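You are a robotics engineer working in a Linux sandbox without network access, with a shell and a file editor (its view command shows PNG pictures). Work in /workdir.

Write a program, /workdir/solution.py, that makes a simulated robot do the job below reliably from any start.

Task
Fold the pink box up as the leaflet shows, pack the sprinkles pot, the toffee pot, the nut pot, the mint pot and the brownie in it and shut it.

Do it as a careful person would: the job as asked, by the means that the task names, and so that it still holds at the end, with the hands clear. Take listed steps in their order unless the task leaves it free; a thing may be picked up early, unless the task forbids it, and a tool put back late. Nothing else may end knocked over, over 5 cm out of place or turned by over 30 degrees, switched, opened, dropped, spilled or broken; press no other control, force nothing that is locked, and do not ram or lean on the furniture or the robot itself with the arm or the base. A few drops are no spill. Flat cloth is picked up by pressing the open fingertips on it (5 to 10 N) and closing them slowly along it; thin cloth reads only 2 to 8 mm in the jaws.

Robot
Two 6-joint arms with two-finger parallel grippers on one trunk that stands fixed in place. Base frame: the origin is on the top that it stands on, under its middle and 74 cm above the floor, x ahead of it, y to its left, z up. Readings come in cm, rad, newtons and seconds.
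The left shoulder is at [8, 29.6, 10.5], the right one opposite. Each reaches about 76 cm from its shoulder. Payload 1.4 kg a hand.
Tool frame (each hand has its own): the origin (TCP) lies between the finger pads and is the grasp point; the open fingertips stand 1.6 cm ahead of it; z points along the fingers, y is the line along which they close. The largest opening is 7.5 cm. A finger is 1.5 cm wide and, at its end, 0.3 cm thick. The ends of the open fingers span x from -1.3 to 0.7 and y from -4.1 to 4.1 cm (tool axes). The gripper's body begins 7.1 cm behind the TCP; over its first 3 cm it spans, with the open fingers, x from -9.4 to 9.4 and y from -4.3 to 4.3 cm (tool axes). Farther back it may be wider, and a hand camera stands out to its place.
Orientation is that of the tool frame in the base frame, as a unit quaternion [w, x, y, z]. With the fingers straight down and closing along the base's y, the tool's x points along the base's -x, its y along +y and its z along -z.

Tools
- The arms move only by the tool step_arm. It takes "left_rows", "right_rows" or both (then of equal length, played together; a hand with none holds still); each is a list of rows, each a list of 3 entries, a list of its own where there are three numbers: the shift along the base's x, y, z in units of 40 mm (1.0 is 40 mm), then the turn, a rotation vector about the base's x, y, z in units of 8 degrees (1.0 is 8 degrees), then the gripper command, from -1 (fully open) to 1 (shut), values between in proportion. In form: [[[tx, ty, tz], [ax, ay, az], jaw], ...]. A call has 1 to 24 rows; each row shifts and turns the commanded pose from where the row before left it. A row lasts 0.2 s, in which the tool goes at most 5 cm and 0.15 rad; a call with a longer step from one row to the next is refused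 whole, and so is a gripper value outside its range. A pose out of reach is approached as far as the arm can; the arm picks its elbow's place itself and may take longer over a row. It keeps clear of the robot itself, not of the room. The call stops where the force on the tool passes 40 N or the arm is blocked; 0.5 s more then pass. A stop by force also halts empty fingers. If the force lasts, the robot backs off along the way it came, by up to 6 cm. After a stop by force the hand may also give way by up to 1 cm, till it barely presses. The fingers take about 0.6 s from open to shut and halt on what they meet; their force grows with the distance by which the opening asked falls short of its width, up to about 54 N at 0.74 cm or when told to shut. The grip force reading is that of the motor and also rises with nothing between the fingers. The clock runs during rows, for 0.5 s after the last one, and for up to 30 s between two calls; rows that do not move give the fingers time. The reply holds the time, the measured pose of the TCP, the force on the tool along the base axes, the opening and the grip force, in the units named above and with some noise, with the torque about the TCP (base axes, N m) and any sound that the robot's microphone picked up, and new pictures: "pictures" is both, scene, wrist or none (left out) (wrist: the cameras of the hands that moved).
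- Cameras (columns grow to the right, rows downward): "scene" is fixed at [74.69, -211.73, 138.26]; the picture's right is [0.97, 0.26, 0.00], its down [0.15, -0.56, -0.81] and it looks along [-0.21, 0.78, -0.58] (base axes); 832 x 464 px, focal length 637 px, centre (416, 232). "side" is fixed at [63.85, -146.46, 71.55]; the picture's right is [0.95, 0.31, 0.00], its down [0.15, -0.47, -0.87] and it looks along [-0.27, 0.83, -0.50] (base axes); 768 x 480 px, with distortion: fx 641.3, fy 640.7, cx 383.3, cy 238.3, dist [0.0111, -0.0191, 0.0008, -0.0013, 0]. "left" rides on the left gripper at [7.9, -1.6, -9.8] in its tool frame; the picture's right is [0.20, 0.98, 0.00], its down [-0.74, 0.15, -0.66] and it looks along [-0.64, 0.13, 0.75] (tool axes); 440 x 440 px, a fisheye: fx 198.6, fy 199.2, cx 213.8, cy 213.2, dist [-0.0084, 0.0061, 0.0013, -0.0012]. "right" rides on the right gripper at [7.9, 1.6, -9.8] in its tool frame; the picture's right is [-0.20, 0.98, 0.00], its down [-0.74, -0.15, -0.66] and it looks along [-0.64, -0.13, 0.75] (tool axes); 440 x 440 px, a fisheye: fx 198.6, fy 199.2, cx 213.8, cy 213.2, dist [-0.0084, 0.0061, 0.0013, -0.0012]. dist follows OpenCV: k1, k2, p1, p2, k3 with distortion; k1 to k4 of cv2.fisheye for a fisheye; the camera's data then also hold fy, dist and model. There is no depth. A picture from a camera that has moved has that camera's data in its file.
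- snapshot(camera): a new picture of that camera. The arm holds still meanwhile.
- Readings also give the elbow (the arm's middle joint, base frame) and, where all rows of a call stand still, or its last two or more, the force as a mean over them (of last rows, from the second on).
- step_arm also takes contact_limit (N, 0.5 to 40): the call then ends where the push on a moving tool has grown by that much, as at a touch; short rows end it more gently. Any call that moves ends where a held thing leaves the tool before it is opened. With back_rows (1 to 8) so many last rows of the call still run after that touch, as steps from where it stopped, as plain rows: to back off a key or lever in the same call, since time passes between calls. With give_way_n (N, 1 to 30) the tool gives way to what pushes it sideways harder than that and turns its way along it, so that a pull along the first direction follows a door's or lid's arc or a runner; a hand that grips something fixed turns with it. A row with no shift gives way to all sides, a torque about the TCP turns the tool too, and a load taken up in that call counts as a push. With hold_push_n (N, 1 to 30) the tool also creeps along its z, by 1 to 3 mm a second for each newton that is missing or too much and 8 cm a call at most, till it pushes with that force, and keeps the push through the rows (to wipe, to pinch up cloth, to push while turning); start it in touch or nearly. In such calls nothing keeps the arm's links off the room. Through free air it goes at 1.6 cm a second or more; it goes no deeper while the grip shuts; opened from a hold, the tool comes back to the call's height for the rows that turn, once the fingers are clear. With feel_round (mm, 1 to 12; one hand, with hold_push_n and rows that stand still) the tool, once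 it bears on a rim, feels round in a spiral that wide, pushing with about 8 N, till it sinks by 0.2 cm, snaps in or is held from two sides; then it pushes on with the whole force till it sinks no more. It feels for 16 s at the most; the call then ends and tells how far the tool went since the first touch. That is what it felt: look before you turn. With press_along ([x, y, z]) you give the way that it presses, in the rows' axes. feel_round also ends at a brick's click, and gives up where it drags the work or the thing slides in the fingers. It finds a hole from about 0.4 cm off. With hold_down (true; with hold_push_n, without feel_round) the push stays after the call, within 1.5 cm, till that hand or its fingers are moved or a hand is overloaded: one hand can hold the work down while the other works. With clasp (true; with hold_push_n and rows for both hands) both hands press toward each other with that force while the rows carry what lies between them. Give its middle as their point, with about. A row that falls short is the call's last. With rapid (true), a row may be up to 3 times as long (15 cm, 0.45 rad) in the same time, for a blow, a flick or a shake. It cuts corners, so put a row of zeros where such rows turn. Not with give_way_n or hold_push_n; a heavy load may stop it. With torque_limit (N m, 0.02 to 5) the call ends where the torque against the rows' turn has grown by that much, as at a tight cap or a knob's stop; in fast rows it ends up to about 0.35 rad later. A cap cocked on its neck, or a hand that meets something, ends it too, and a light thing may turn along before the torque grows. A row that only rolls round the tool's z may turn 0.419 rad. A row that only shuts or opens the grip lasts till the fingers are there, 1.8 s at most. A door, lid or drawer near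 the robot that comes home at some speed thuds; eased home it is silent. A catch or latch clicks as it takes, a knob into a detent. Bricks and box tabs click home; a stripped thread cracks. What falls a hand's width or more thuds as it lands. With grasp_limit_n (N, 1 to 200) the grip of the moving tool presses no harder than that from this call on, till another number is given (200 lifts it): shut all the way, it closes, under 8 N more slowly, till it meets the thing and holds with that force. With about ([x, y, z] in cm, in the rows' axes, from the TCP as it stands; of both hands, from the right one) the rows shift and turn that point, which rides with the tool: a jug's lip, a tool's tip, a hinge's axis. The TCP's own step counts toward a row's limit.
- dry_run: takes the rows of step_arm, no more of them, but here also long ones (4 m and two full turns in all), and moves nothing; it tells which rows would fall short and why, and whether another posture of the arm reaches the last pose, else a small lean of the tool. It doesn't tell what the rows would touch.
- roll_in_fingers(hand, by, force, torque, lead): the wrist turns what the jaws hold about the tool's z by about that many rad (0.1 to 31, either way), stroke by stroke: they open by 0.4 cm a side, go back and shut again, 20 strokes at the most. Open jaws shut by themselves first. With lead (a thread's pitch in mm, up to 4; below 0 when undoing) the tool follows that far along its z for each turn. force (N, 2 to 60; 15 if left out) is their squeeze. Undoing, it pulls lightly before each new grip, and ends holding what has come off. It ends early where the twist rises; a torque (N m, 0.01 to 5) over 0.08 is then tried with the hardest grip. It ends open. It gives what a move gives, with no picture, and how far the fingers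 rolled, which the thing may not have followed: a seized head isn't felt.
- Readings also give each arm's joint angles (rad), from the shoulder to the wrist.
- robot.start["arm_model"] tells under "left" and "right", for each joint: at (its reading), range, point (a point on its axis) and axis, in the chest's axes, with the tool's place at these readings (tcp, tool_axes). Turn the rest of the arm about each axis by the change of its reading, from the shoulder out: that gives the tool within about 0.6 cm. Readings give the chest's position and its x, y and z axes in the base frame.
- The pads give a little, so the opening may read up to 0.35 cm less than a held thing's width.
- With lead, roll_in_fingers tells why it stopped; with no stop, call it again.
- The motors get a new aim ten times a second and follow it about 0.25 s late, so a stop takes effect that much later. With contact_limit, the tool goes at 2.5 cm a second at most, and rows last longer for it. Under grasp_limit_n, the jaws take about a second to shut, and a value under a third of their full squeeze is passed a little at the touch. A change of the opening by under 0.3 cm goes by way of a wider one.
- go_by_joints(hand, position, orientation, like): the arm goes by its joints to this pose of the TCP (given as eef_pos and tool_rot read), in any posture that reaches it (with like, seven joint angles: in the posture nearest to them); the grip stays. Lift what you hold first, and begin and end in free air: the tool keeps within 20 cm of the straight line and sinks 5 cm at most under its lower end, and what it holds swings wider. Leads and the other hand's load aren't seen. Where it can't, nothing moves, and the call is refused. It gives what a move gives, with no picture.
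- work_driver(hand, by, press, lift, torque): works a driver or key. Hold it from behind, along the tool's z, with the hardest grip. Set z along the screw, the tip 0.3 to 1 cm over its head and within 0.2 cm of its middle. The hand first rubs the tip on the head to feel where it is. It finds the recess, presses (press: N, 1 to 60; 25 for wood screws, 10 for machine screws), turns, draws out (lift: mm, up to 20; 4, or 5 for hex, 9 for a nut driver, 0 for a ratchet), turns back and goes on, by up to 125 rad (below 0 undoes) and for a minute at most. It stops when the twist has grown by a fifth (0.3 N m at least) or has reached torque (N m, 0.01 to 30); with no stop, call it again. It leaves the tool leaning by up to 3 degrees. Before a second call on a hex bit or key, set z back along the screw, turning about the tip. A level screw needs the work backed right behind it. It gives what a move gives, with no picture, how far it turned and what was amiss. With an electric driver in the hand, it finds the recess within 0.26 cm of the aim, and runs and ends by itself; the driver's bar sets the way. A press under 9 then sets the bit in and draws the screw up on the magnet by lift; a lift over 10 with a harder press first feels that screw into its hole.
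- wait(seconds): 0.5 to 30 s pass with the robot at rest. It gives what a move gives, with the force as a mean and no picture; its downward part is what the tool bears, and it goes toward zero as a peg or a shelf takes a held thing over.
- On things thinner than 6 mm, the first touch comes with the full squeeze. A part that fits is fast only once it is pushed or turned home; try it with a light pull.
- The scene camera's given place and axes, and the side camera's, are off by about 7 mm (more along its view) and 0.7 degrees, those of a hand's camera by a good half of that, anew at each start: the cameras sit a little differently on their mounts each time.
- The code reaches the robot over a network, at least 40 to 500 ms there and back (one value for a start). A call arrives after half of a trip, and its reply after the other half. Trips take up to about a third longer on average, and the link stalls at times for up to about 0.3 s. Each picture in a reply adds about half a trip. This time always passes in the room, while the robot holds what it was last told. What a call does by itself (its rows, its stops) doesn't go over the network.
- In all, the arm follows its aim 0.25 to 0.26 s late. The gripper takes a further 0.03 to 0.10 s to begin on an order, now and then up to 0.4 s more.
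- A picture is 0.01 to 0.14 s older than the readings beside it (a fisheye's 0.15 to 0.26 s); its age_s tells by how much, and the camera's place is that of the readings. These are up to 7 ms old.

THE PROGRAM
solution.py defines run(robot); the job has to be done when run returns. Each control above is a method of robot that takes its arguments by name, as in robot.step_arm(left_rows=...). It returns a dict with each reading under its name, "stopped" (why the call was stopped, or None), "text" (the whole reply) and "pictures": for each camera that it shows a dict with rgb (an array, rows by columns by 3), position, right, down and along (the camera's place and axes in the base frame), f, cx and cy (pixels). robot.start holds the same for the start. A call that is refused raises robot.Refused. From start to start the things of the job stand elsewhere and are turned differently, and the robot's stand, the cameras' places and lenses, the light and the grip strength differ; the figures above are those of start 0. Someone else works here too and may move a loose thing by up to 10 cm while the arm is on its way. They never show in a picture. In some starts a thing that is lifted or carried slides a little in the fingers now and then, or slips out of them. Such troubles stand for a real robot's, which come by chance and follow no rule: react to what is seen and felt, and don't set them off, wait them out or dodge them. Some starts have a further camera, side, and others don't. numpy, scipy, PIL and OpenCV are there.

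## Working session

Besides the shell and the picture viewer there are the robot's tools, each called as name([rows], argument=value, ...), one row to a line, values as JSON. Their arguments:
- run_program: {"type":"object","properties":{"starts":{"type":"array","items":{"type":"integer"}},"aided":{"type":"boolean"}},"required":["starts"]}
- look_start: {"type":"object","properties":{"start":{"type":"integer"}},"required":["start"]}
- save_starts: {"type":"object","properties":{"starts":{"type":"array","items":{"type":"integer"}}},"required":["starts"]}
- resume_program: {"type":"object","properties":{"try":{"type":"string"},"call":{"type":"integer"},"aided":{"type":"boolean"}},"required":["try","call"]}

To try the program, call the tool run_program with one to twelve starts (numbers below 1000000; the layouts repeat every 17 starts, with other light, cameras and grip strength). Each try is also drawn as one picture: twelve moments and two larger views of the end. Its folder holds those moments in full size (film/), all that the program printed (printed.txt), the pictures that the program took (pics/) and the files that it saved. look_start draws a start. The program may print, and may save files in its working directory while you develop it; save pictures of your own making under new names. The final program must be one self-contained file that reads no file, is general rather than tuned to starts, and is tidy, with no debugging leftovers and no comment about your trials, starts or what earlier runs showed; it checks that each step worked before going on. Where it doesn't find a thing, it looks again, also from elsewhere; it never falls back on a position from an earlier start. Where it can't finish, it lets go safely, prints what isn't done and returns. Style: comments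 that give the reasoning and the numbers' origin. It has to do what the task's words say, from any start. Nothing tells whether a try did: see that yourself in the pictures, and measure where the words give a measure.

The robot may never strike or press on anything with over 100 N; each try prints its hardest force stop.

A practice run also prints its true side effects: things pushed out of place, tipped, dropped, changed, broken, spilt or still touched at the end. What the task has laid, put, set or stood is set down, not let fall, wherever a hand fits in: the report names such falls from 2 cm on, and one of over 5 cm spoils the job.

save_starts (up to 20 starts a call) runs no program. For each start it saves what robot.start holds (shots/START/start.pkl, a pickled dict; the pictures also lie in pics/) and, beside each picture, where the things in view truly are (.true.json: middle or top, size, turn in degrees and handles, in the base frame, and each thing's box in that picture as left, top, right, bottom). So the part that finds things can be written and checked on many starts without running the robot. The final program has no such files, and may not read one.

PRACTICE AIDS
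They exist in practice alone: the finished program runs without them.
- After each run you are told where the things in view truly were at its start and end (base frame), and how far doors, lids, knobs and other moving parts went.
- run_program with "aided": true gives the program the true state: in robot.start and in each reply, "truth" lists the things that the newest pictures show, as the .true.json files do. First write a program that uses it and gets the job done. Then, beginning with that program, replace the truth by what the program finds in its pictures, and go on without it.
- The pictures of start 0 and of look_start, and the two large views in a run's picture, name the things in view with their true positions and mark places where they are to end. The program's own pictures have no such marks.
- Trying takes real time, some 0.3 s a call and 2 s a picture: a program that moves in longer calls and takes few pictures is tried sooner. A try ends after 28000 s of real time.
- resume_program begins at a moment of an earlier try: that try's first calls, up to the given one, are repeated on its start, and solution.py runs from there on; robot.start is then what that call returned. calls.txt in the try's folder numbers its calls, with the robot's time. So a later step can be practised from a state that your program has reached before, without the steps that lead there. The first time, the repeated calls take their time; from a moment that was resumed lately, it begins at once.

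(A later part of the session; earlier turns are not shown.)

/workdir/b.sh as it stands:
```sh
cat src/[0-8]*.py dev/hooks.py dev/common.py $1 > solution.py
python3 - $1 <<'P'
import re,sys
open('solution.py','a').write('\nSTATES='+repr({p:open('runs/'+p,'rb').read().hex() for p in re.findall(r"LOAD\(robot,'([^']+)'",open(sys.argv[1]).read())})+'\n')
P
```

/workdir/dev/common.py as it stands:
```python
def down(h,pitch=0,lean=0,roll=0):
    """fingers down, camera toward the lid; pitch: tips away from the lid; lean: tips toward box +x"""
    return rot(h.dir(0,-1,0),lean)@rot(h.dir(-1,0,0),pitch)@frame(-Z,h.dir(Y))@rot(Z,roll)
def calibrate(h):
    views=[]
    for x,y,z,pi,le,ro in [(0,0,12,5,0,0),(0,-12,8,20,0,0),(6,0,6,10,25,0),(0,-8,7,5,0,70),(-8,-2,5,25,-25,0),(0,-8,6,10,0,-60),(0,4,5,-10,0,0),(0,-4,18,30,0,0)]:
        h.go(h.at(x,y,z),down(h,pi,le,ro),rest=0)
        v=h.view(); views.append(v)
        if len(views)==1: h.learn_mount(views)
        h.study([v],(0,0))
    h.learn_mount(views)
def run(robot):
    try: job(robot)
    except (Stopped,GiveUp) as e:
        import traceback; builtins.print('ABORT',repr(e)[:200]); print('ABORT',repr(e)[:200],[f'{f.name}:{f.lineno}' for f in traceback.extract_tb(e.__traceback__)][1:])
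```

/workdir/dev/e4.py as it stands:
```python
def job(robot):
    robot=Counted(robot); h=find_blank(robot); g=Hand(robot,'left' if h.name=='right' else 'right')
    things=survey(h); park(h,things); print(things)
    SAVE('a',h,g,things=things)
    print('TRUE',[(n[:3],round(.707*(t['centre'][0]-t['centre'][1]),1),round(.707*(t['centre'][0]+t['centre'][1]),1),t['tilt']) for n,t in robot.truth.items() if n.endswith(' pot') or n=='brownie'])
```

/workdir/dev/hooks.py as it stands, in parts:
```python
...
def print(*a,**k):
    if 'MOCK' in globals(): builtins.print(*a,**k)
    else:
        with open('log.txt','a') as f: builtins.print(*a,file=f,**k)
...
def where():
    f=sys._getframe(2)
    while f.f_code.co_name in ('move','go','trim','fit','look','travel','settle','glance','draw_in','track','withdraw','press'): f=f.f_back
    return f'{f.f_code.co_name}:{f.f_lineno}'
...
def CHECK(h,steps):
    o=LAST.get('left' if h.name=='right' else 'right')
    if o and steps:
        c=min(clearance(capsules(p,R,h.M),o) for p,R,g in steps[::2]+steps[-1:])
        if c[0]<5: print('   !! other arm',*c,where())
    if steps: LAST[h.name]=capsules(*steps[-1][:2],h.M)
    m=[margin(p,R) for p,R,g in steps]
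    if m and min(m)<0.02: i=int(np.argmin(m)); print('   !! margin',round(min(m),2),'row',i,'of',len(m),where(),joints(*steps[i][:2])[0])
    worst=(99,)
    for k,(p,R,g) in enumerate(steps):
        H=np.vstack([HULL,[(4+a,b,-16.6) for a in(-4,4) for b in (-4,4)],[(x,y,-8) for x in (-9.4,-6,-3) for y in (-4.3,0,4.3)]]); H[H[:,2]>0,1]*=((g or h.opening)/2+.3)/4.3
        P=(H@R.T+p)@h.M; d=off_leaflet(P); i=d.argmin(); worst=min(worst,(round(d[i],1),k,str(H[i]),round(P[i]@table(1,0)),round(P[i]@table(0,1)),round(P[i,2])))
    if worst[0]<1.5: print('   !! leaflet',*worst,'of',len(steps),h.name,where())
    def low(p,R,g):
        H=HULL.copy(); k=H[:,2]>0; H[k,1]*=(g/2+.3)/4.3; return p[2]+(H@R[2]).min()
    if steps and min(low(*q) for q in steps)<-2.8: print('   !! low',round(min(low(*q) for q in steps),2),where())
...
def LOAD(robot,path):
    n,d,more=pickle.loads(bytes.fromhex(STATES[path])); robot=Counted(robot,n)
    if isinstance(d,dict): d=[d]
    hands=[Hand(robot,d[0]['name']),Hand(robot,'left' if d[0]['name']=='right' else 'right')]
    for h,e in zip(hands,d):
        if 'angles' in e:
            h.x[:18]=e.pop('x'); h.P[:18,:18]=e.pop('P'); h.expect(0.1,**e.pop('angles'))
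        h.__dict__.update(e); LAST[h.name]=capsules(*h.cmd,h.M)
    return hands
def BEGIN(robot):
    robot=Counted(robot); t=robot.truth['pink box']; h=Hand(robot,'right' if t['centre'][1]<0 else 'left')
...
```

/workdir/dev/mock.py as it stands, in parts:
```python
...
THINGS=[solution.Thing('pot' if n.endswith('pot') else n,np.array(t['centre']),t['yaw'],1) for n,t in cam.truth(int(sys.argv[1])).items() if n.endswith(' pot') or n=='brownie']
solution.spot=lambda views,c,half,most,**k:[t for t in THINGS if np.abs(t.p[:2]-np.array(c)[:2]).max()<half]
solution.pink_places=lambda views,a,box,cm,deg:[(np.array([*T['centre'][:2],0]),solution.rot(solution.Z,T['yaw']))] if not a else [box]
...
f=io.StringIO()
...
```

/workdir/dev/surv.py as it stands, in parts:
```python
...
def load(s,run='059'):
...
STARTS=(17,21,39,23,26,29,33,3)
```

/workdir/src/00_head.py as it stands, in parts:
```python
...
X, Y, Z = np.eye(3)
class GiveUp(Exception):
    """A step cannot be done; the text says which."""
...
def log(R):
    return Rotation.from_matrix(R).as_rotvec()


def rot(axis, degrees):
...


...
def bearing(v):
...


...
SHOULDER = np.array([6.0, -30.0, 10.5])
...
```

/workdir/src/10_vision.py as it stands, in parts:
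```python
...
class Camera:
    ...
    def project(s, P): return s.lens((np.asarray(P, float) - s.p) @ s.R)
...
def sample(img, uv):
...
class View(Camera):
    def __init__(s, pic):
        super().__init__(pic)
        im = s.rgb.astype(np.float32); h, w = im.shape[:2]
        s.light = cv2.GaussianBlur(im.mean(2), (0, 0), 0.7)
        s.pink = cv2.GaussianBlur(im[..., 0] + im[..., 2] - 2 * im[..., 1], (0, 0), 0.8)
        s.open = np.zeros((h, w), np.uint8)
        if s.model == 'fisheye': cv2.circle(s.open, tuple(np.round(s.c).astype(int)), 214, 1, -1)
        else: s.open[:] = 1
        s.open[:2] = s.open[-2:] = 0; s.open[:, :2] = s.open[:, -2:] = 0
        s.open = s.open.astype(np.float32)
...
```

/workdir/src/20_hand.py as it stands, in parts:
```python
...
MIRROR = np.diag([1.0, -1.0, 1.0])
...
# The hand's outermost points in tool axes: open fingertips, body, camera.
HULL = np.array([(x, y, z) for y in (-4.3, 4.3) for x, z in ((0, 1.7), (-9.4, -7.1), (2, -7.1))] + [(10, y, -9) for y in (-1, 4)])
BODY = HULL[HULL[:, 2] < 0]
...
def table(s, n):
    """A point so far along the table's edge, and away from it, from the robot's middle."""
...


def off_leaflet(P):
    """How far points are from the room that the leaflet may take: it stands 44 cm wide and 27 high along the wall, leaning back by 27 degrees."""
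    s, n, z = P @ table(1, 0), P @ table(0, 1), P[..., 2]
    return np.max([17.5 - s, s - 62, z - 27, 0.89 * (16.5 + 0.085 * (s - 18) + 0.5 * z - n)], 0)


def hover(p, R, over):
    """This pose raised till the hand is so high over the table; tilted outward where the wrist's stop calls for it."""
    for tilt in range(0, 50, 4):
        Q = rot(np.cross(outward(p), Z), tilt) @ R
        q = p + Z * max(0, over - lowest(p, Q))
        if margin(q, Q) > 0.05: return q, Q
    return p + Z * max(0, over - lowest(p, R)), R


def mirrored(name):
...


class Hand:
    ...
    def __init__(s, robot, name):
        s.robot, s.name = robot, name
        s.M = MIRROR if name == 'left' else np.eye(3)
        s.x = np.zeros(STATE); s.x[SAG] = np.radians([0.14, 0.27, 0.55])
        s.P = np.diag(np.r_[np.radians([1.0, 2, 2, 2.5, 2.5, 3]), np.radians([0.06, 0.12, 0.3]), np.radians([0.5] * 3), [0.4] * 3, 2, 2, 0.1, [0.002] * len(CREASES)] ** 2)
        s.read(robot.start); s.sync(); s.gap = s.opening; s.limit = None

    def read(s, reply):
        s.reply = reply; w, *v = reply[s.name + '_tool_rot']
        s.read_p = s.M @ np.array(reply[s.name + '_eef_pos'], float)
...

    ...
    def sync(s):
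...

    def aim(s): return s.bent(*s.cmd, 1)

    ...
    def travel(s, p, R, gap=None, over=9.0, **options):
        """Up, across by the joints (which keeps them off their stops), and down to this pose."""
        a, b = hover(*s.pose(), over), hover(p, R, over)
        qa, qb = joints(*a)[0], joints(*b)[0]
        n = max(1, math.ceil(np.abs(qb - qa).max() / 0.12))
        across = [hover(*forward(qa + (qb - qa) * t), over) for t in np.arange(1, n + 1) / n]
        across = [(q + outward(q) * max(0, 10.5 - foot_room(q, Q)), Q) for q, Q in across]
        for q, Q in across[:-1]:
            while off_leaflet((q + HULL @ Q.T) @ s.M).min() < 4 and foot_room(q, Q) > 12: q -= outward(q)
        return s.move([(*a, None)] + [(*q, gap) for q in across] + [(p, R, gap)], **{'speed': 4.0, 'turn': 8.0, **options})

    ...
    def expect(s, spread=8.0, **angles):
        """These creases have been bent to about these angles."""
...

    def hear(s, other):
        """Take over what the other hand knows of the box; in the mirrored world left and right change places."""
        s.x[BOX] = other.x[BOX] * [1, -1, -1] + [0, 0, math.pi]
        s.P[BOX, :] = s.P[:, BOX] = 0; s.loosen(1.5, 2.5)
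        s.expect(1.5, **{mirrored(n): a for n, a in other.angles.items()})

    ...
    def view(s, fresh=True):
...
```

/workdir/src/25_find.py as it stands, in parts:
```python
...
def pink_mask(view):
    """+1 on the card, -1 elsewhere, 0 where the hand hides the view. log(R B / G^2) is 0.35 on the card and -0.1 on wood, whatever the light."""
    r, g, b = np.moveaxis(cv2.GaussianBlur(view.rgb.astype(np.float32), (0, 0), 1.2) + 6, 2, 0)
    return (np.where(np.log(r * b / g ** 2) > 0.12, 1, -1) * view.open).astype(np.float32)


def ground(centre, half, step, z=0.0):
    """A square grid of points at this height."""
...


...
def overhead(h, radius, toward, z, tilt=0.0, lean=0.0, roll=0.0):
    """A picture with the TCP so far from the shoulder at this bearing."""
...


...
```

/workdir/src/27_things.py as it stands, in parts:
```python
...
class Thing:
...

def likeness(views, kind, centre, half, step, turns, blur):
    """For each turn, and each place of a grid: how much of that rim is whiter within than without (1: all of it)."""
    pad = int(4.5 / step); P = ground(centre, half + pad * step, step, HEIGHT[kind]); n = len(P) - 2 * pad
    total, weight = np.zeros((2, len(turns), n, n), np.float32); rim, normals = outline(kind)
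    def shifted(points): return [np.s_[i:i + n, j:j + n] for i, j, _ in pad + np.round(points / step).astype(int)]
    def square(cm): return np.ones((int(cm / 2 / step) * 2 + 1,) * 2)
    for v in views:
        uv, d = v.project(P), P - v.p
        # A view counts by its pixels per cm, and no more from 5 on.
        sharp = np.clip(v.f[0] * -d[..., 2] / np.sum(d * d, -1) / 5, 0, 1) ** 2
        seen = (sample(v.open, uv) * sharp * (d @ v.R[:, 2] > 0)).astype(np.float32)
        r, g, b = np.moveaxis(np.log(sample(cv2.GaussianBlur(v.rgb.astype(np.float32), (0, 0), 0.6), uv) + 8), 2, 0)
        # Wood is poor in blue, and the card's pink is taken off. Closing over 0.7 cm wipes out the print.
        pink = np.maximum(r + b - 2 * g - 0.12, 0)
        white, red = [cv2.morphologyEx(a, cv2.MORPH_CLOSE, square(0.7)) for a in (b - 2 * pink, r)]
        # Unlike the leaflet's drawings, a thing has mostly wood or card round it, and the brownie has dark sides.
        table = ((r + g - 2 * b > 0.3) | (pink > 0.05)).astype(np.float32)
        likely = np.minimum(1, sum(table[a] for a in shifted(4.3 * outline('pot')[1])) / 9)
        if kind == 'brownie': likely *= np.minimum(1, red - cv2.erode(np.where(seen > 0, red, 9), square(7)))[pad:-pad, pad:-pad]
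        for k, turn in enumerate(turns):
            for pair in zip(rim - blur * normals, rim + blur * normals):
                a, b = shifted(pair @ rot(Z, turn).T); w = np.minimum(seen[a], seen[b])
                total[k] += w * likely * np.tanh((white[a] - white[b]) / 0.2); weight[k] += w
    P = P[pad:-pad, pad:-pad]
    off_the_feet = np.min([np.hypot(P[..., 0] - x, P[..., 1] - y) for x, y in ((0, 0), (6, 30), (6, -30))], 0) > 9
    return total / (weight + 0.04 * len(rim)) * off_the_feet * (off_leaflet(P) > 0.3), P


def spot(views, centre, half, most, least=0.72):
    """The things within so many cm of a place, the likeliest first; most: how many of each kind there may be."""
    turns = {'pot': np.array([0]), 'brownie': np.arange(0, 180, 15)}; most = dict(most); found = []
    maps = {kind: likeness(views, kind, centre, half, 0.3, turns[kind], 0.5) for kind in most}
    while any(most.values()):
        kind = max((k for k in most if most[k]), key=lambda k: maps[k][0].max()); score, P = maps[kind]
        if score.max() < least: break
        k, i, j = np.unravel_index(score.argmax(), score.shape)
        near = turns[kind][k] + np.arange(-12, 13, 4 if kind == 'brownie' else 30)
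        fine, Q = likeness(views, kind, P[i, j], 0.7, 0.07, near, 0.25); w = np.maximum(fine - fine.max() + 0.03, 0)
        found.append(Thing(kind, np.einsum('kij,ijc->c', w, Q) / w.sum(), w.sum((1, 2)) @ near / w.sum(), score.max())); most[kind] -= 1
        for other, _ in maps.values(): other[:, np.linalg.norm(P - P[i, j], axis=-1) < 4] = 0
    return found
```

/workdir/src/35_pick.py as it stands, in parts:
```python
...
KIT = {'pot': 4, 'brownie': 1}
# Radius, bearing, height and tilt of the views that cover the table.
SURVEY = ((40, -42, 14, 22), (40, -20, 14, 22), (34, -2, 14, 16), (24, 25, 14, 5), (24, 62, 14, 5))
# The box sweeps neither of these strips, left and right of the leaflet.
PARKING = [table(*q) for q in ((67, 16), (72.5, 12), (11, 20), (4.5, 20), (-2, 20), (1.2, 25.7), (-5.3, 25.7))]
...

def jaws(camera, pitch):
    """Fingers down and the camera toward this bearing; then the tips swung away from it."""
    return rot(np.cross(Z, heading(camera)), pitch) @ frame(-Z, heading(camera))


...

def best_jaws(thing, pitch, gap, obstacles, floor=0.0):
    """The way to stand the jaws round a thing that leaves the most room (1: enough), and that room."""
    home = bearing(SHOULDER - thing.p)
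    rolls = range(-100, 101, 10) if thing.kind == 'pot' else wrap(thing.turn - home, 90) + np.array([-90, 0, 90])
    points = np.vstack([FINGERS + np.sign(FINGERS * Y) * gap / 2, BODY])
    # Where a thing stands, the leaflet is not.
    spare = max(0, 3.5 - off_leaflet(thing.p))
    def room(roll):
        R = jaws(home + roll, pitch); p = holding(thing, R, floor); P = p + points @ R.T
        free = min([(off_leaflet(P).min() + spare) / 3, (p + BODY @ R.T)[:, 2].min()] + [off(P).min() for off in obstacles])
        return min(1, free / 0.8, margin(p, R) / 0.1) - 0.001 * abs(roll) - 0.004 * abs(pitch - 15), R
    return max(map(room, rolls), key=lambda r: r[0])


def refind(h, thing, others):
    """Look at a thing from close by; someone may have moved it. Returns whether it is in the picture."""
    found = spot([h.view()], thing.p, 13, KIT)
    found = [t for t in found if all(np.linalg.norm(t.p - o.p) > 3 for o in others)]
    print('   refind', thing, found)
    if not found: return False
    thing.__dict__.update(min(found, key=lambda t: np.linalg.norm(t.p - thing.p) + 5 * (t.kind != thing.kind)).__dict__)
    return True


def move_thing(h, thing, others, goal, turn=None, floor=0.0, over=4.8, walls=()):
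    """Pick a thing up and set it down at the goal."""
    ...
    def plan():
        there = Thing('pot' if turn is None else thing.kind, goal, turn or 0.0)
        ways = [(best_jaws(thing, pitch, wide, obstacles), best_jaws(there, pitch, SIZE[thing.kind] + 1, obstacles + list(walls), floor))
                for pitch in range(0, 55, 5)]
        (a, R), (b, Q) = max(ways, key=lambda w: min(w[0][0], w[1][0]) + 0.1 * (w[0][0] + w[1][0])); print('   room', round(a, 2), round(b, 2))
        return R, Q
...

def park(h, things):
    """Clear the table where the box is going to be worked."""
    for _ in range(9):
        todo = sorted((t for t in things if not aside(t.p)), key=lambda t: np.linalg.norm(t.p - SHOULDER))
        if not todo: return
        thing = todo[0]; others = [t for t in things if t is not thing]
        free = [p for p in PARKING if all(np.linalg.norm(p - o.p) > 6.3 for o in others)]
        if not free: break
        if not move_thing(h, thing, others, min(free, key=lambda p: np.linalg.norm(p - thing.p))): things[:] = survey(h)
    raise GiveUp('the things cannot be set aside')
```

```bash
cd /workdir; python3 - <<'E'
s=open('src/20_hand.py').read()
a=s.index('def off_leaflet(P):'); b=s.index('def hover(')
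s=s[:a]+s[b:]
s=s.replace("""        s.read(robot.start); s.sync(); s.gap = s.opening; s.limit = None
""","""        s.read(robot.start); s.sync(); s.gap = s.opening
        # The leaflet's foot, its axes and half its width; until it is seen, all the room that it may take.
        s.leaflet = s.M @ table(35, 15), s.M @ rot(Z, -45), 30
""")
s=s.replace("""    def aim(s): return""","""    def off_leaflet(s, P):
        \"\"\"How far points are from the leaflet, which is 27 cm high and leans back by 27 degrees.\"\"\"
        foot, axes, half = s.leaflet; along, back, up = np.moveaxis((P - foot) @ axes, -1, 0)
        return np.max([np.abs(along) - half, up - 27, 0.45 * up - 0.89 * back], 0)

    def aim(s): return""")
s=s.replace("while off_leaflet((q + HULL @ Q.T) @ s.M).min() < 4","while s.off_leaflet(q + HULL @ Q.T).min() < 4")
s=s.replace("n = max(1, math.ceil(np.abs(qb - qa).max() / 0.12))","n = max(1, math.ceil(np.abs((qb - qa) * [1.4, 1, 1, 1, 1, 1]).max() / 0.13))")
s=s.replace("""        s.expect(1.5, **{mirrored(n)""","""        s.leaflet = MIRROR @ other.leaflet[0], MIRROR @ other.leaflet[1], other.leaflet[2]
        s.expect(1.5, **{mirrored(n)""")
s=s.replace("for x, z in ((0, 1.7), (-9.4, -7.1), (2, -7.1))]","for x, z in ((0, 1.7), (-9.4, -7.1), (-4, -7.1), (2, -7.1))]")
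open('src/20_hand.py','w').write(s)

s=open('src/10_vision.py').read()
s=s.replace("""        s.open = np.zeros((h, w), np.uint8)
""","""        # Colour ratios do not change with the light's strength.
        r, g, b = np.moveaxis(np.log(cv2.GaussianBlur(im, (0, 0), 1.2) + 6), 2, 0)
        s.rose, s.yellow = r + b - 2 * g, r + g - 2 * b
        s.open = np.zeros((h, w), np.uint8)
""")
open('src/10_vision.py','w').write(s)
s=open('src/25_find.py').read()
s=s.replace("""    r, g, b = np.moveaxis(cv2.GaussianBlur(view.rgb.astype(np.float32), (0, 0), 1.2) + 6, 2, 0)
    return (np.where(np.log(r * b / g ** 2) > 0.12, 1, -1) * view.open).astype(np.float32)""","""    return (np.where(view.rose > 0.12, 1, -1) * view.open).astype(np.float32)""")
open('src/25_find.py','w').write(s)

s=open('src/27_things.py').read()
s=s.replace("def likeness(views,","def likeness(h, views,").replace("likeness(views,","likeness(h, views,").replace("def spot(views,","def spot(h, views,")
s=s.replace("(off_leaflet(P) > 0.3)","(h.off_leaflet(P) > 1.5)")
s=s.replace("table = ((r + g - 2 * b > 0.3) | (pink > 0.05))","wood = ((r + g - 2 * b > h.grey + 0.15) | (pink > 0.05))").replace("sum(table[a]","sum(wood[a]")
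s+='''

def find_leaflet(h, views):
    """Lay the leaflet's foot and the lower part of its ends where paper borders on wood. It is 42 cm wide."""
    def on_board(along, up): return along, 0.5 * up, up
    us, ends = np.linspace(-20, 20, 15), [(k, z) for k in (-1, 1) for z in (1, 2, 3, 4, 5)]
    within = [on_board(u, z) for u in us for z in (0.5, 1.2)] + [on_board(20.2 * k, z) for k, z in ends]
    without = [(u, -d, 0) for u in us for d in (0.5, 1.5)] + [on_board(21.6 * k, z) for k, z in ends]
    paper = [(np.where((v.yellow < h.grey + 0.18) & (v.rose < 0.12), 1, -1) * v.open).astype(np.float32) for v in views]
    foot, axes, _ = h.leaflet; sign = np.repeat([1, -1], len(within)); found = []
    feet = foot + np.array([(a, b, 0) for a in np.arange(-14, 14, 0.7) for b in np.arange(-2, 14, 0.7)]) @ axes.T
    for turn in range(-12, 13, 2):
        P = feet[:, None] + np.array(within + without) @ (rot(Z, turn) @ axes).T
        score = sum((sample(m, v.project(P)) * ((P - v.p) @ v.R[:, 2] > 0)) @ sign for v, m in zip(views, paper))
        found.append((score.max(), feet[score.argmax()], rot(Z, turn) @ axes))
    score, foot, axes = max(found, key=lambda f: f[0]); print('   leaflet', round(score), foot @ table(1, 0), foot @ table(0, 1), bearing(axes[:, 0]))
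    if score > len(within): h.leaflet = foot, axes, 21.3


def bare(h, views, p, things):
    """Whether some view shows wood all over the room that a thing and the open jaws take here."""
    P = ground(p, 4.5, 0.5).reshape(-1, 3); P = P[np.linalg.norm(P - p, axis=1) < 4.6]; wood = np.zeros(len(P), bool)
    for v in views:
        uv = v.project(P); seen = (sample(v.open, uv) > 0.99) & ((P - v.p) @ v.R[:, 2] > 0)
        wood |= seen & ((sample(v.yellow, uv) > h.grey + 0.18) | (sample(v.rose, uv) > 0.15))
    for t in things: wood |= np.linalg.norm(P - t.p, axis=1) < 6
    return wood.all()
'''
open('src/27_things.py','w').write(s)

s=open('src/26_start.py').read()
s=s.replace("    return h\n","""    # On the scale from blue to yellow the card is as grey as paper, so it tells the picture's colour cast.
    h.grey = np.median(np.concatenate([v.yellow[pink_mask(v) > 0] for v in views]))
    return h
""")
open('src/26_start.py','w').write(s)

s=open('src/35_pick.py').read()
a=s.index("# The box sweeps neither"); b=s.index("def jaws(")
s=s[:a]+'''# The box sweeps neither of these two patches, right and left of the leaflet.
PARKING = [table(*q) for q in ((66.5, 16), (71.5, 11.7), (73, 18), (78.5, 7.5), (78.5, 14), (82, 2),
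                               (9, 20), (2.5, 20), (-4, 20), (-0.8, 25.7), (15.5, 19), (-7.3, 25.7))]
SQUEEZE = {'pot': 12, 'brownie': 8}


def aside(p):
    s, n = p @ table(1, 0), p @ table(0, 1)
    return np.linalg.norm((p - SHOULDER)[:2]) < 62.5 and (s < 17 and n > 18 or s > 65.5 and n > 11 or s > 77.5 and n > 1.2)


def survey(h):
    views = [overhead(h, *q) for q in SURVEY]
    if h.leaflet[2] > 25: find_leaflet(h, views)
    things = spot(h, views, (35, -30), 56, KIT); print('   survey', things)
    return things, views


'''+s[b:]
s=s.replace("def best_jaws(thing,","def best_jaws(h, thing,").replace("best_jaws(thing, pitch, wide","best_jaws(h, thing, pitch, wide").replace("best_jaws(there,","best_jaws(h, there,")
s=s.replace("""    # Where a thing stands, the leaflet is not.
    spare = max(0, 3.5 - off_leaflet(thing.p))
""","").replace("[(off_leaflet(P).min() + spare) / 3,","[h.off_leaflet(P).min() / 3,")
s=s.replace("spot([h.view()]","spot(h, [h.view()]")
a=s.index("def park(")
s=s[:a]+'''def park(h):
    """Clear the table where the box is going to be worked."""
    things, views = survey(h)
    spots = [p for p in PARKING if h.off_leaflet(p) > 5.5 and bare(h, views, p, things)]; print('   spots', [PARKING.index(p) if 0 else (p @ table(1, 0)).round() for p in spots])
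    for _ in range(9):
        todo = sorted((t for t in things if not aside(t.p)), key=lambda t: np.linalg.norm(t.p - SHOULDER))
        if not todo: return things
        thing = todo[0]; others = [t for t in things if t is not thing]
        free = [p for p in spots if all(np.linalg.norm(p - o.p) > 6.2 for o in others)]
        if not free: break
        if not move_thing(h, thing, others, min(free, key=lambda p: np.linalg.norm(p - thing.p))): things, _ = survey(h)
    raise GiveUp('the things cannot be set aside')
'''
s=s.replace("[PARKING.index(p) if 0 else (p @ table(1, 0)).round() for p in spots]","[(round(p @ table(1, 0)), round(p @ table(0, 1))) for p in spots]")
open('src/35_pick.py','w').write(s)
s=open('dev/hooks.py').read()
s=s.replace("P=(H@R.T+p)@h.M; d=off_leaflet(P);","d=h.off_leaflet(H@R.T+p); P=(H@R.T+p)@h.M;")
open('dev/hooks.py','w').write(s)
s=open('dev/mock.py').read()
s=s.replace("solution.spot=lambda views,","""LEAF={0:(34.5,22.8,-47),4:(26.3,21.4,-39),5:(28.2,24.9,-47),6:(40.1,24.2,-47),9:(42.2,17.2,-37),12:(38,23.5,-45),16:(33.8,21.4,-49),3:(38,23.5,-41)}
def fl(h,views):
    a,b,y=LEAF.get(int(sys.argv[1])%17,(36,22,-45)); h.leaflet=solution.table(a,b),solution.rot(solution.Z,y),21.3
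solution.find_leaflet=fl; solution.bare=lambda h,v,p,t:p@solution.table(0,1)<17 or p@solution.table(1,0)<20
solution.spot=lambda h,views,""")
open('dev/mock.py','w').write(s)
s=open('dev/e4.py').read()
s=s.replace("things=survey(h); park(h,things);","things=park(h);")
open('dev/e4.py','w').write(s)
E
sh b.sh dev/e4.py; cat > dev/t13.py <<'E'
from surv import *
S.MOCK=1
for s in STARTS:
    h,views,items,truth=load(s); h.leaflet=S.table(35,15),S.rot(S.Z,-45),30
    h.grey=np.median(np.concatenate([v.yellow[S.pink_mask(v)>0] for v in views[:8]]))
    vs=[views[i] for i in (9,10,11,12,13,15)]; S.find_leaflet(h,vs); out=[]
    T=S.spot(h,vs,(35,-25),45,dict(pot=5,brownie=2),0.3)
    for th in T:
        n,t=min(items.items(),key=lambda it:np.linalg.norm(np.array(it[1]['centre'][:2])-th.p[:2]))
        d=th.p[:2]-t['centre'][:2]
        out.append(f"{th.kind[0]}{th.score:.2f}:"+(f"{n[:3]}" if np.linalg.norm(d)<3.5 else f"X({.707*(th.p[0]-th.p[1]):.0f},{.707*(th.p[0]+th.p[1]):.0f})"))
    print(s,' '.join(out),[(round(p@S.table(1,0)),round(p@S.table(0,1))) for p in S.PARKING if h.off_leaflet(p)>5.5 and S.bare(h,vs,p,T[:5])])
E
python3 dev/t13.py;  for s in 0 3 4 39 6 9 12 16; do echo == $s; python3 dev/mock.py $s | uniq | paste -sd' ' | sed 's/  */ /g; s/right move_thing//g; s/room//g' | cut -c1-500; done
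```

```text
   leaflet 167 34.299999999999976 22.79999999999999 -46.99999999999999
17 b1.19:X(45,-23) p0.98:tof p0.97:nut p0.96:min p0.95:spr b0.95:bro p0.62:X(22,23) [(73, 18), (78, 8), (78, 14), (82, 2)]
   leaflet 136 25.899999999999984 21.39999999999999 -39.0
21 b1.50:X(41,-14) p0.98:nut p0.97:min p0.96:tof p0.95:spr b0.92:X(47,-24) p0.81:bro [(66, 16), (71, 12), (73, 18), (78, 8), (78, 14), (82, 2)]
   leaflet 144 28.699999999999985 24.899999999999995 -45.0
39 b1.56:X(38,-13) p0.98:nut p0.98:tof b0.96:X(43,-15) p0.95:min p0.87:spr p0.76:X(22,24) [(66, 16), (71, 12), (73, 18), (78, 8), (78, 14), (82, 2)]
   leaflet 152 40.59999999999997 24.199999999999996 -46.99999999999999
23 p0.97:tof b0.97:bro p0.93:min p0.93:nut p0.88:spr b0.70:X(46,-24) p0.66:X(22,24) [(66, 16), (71, 12), (73, 18), (78, 8), (78, 14), (82, 2), (9, 20)]
   leaflet 165 41.99999999999997 17.199999999999996 -36.99999999999999
26 p0.98:nut p0.97:tof p0.96:min p0.93:spr b0.86:bro b0.76:X(33,-12) p0.49:X(37,16) [(71, 12), (73, 18), (78, 8), (78, 14), (82, 2), (9, 20)]
   leaflet 156 37.799999999999976 23.499999999999993 -45.0
29 p0.97:spr b0.96:X(47,-21) p0.94:tof p0.93:min b0.91:bro p0.85:nut p0.53:X(19,23) [(66, 16), (71, 12), (78, 8), (78, 14), (82, 2), (9, 20)]
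   leaflet 154 33.59999999999998 21.4 -48.99999999999999
33 b1.23:X(42,-15) p0.97:min p0.97:spr p0.96:tof b0.94:bro p0.85:nut p0.59:X(21,22) [(73, 18), (78, 8), (78, 14), (82, 2)]
   leaflet 146 37.799999999999976 23.499999999999993 -40.99999999999999
3 p0.98:tof p0.97:min b0.95:bro p0.92:nut b0.92:X(33,-11) p0.87:spr p0.59:X(20,22) [(66, 16), (71, 12), (73, 18), (82, 2), (9, 20)]
== 0
  1.0 1.0  1.0 0.98  0.94 0.94  0.91 0.96  0.94 0.93 mock done
== 3
  1.0 1.0  1.0 0.99  0.93 0.94 mock done
== 4
  1.0 1.0  0.94 0.94  0.98 0.98  0.96 0.95  0.94 0.93 mock done
== 39
  0.98 0.98  1.0 1.0  0.91 0.94  0.92 0.92  0.99 0.99 mock done
== 6
  1.0 1.0  0.93 0.94  0.88 0.83  0.88 0.84 mock done
== 9
  0.99 1.0  0.92 0.92  0.98 0.98  1.0 0.99  0.9 0.9 mock done
== 12
  1.0 1.0  0.9 0.92  0.94 0.91 mock done
== 16
  1.0 1.0  0.92 0.92  0.94 0.94  0.92 0.91 mock done
```

```bash
cd /workdir; python3 - <<'E'
s=open('src/27_things.py').read()
s=s.replace("np.minimum(1, red - cv2.erode(np.where(seen > 0, red, 9), square(7)))","np.clip(red - cv2.erode(np.where(seen > 0, red, 9), square(7)), 0, 1)")
s=s.replace("(h.off_leaflet(P) > 1.5)","(h.off_leaflet(P * [1, 1, 0]) > 1.5)")
open('src/27_things.py','w').write(s)
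s=open('src/35_pick.py').read()
s=s.replace("((40, -42, 14, 22), (40, -20, 14, 22), (34, -2, 14, 16), (24, 25, 14, 5), (24, 62, 14, 5))","((42, -40, 14, 28), (44, -20, 14, 30), (36, -2, 14, 26), (27, 30, 14, 20), (31, 70, 14, 24))")
open('src/35_pick.py','w').write(s)
E
sh b.sh dev/e4.py; python3 dev/t13.py | grep -v leaflet | cut -c1-100;  for s in 9 4; do echo == $s; python3 dev/mock.py $s | uniq | paste -sd' ' | sed 's/  */ /g; s/right move_thing//g; s/room//g' | cut -c1-500; done
```

```text
17 p0.98:tof p0.97:nut p0.96:min p0.95:spr b0.95:bro b0.57:X(-8,5) p0.38:X(4,-8) [(66, 16), (71, 12)
21 p0.98:nut p0.97:min p0.96:tof p0.95:spr b0.84:bro b0.50:X(-9,4) p0.32:X(41,-10) [(66, 16), (71, 1
39 p0.98:nut p0.98:tof p0.95:min b0.95:bro p0.87:spr b0.54:X(-8,5) p0.43:X(43,23) [(66, 16), (71, 12
23 p0.97:tof b0.97:bro p0.93:min p0.93:nut p0.88:spr b0.51:X(67,30) p0.45:X(22,23) [(66, 16), (71, 1
26 p0.98:nut p0.97:tof p0.96:min p0.93:spr b0.86:bro b0.50:X(-7,6) p0.45:X(4,-8) [(71, 12), (73, 18)
29 p0.97:spr p0.94:tof p0.93:min b0.91:bro p0.85:nut b0.52:X(-8,5) p0.51:X(19,-9) [(66, 16), (71, 12
33 p0.97:min p0.97:spr p0.96:tof b0.94:bro p0.85:nut b0.49:X(-8,4) p0.33:X(10,5) [(73, 18), (78, 8),
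3 p0.98:tof p0.97:min b0.95:bro p0.92:nut p0.87:spr b0.51:X(-7,5) p0.44:X(6,-8) [(66, 16), (71, 12),
== 9
  0.99 1.0  0.92 0.92  0.98 0.98  1.0 0.99  0.9 0.9 mock done
== 4
  1.0 1.0  0.94 0.94  0.98 0.98  0.96 0.95  0.94 0.93 mock done
```

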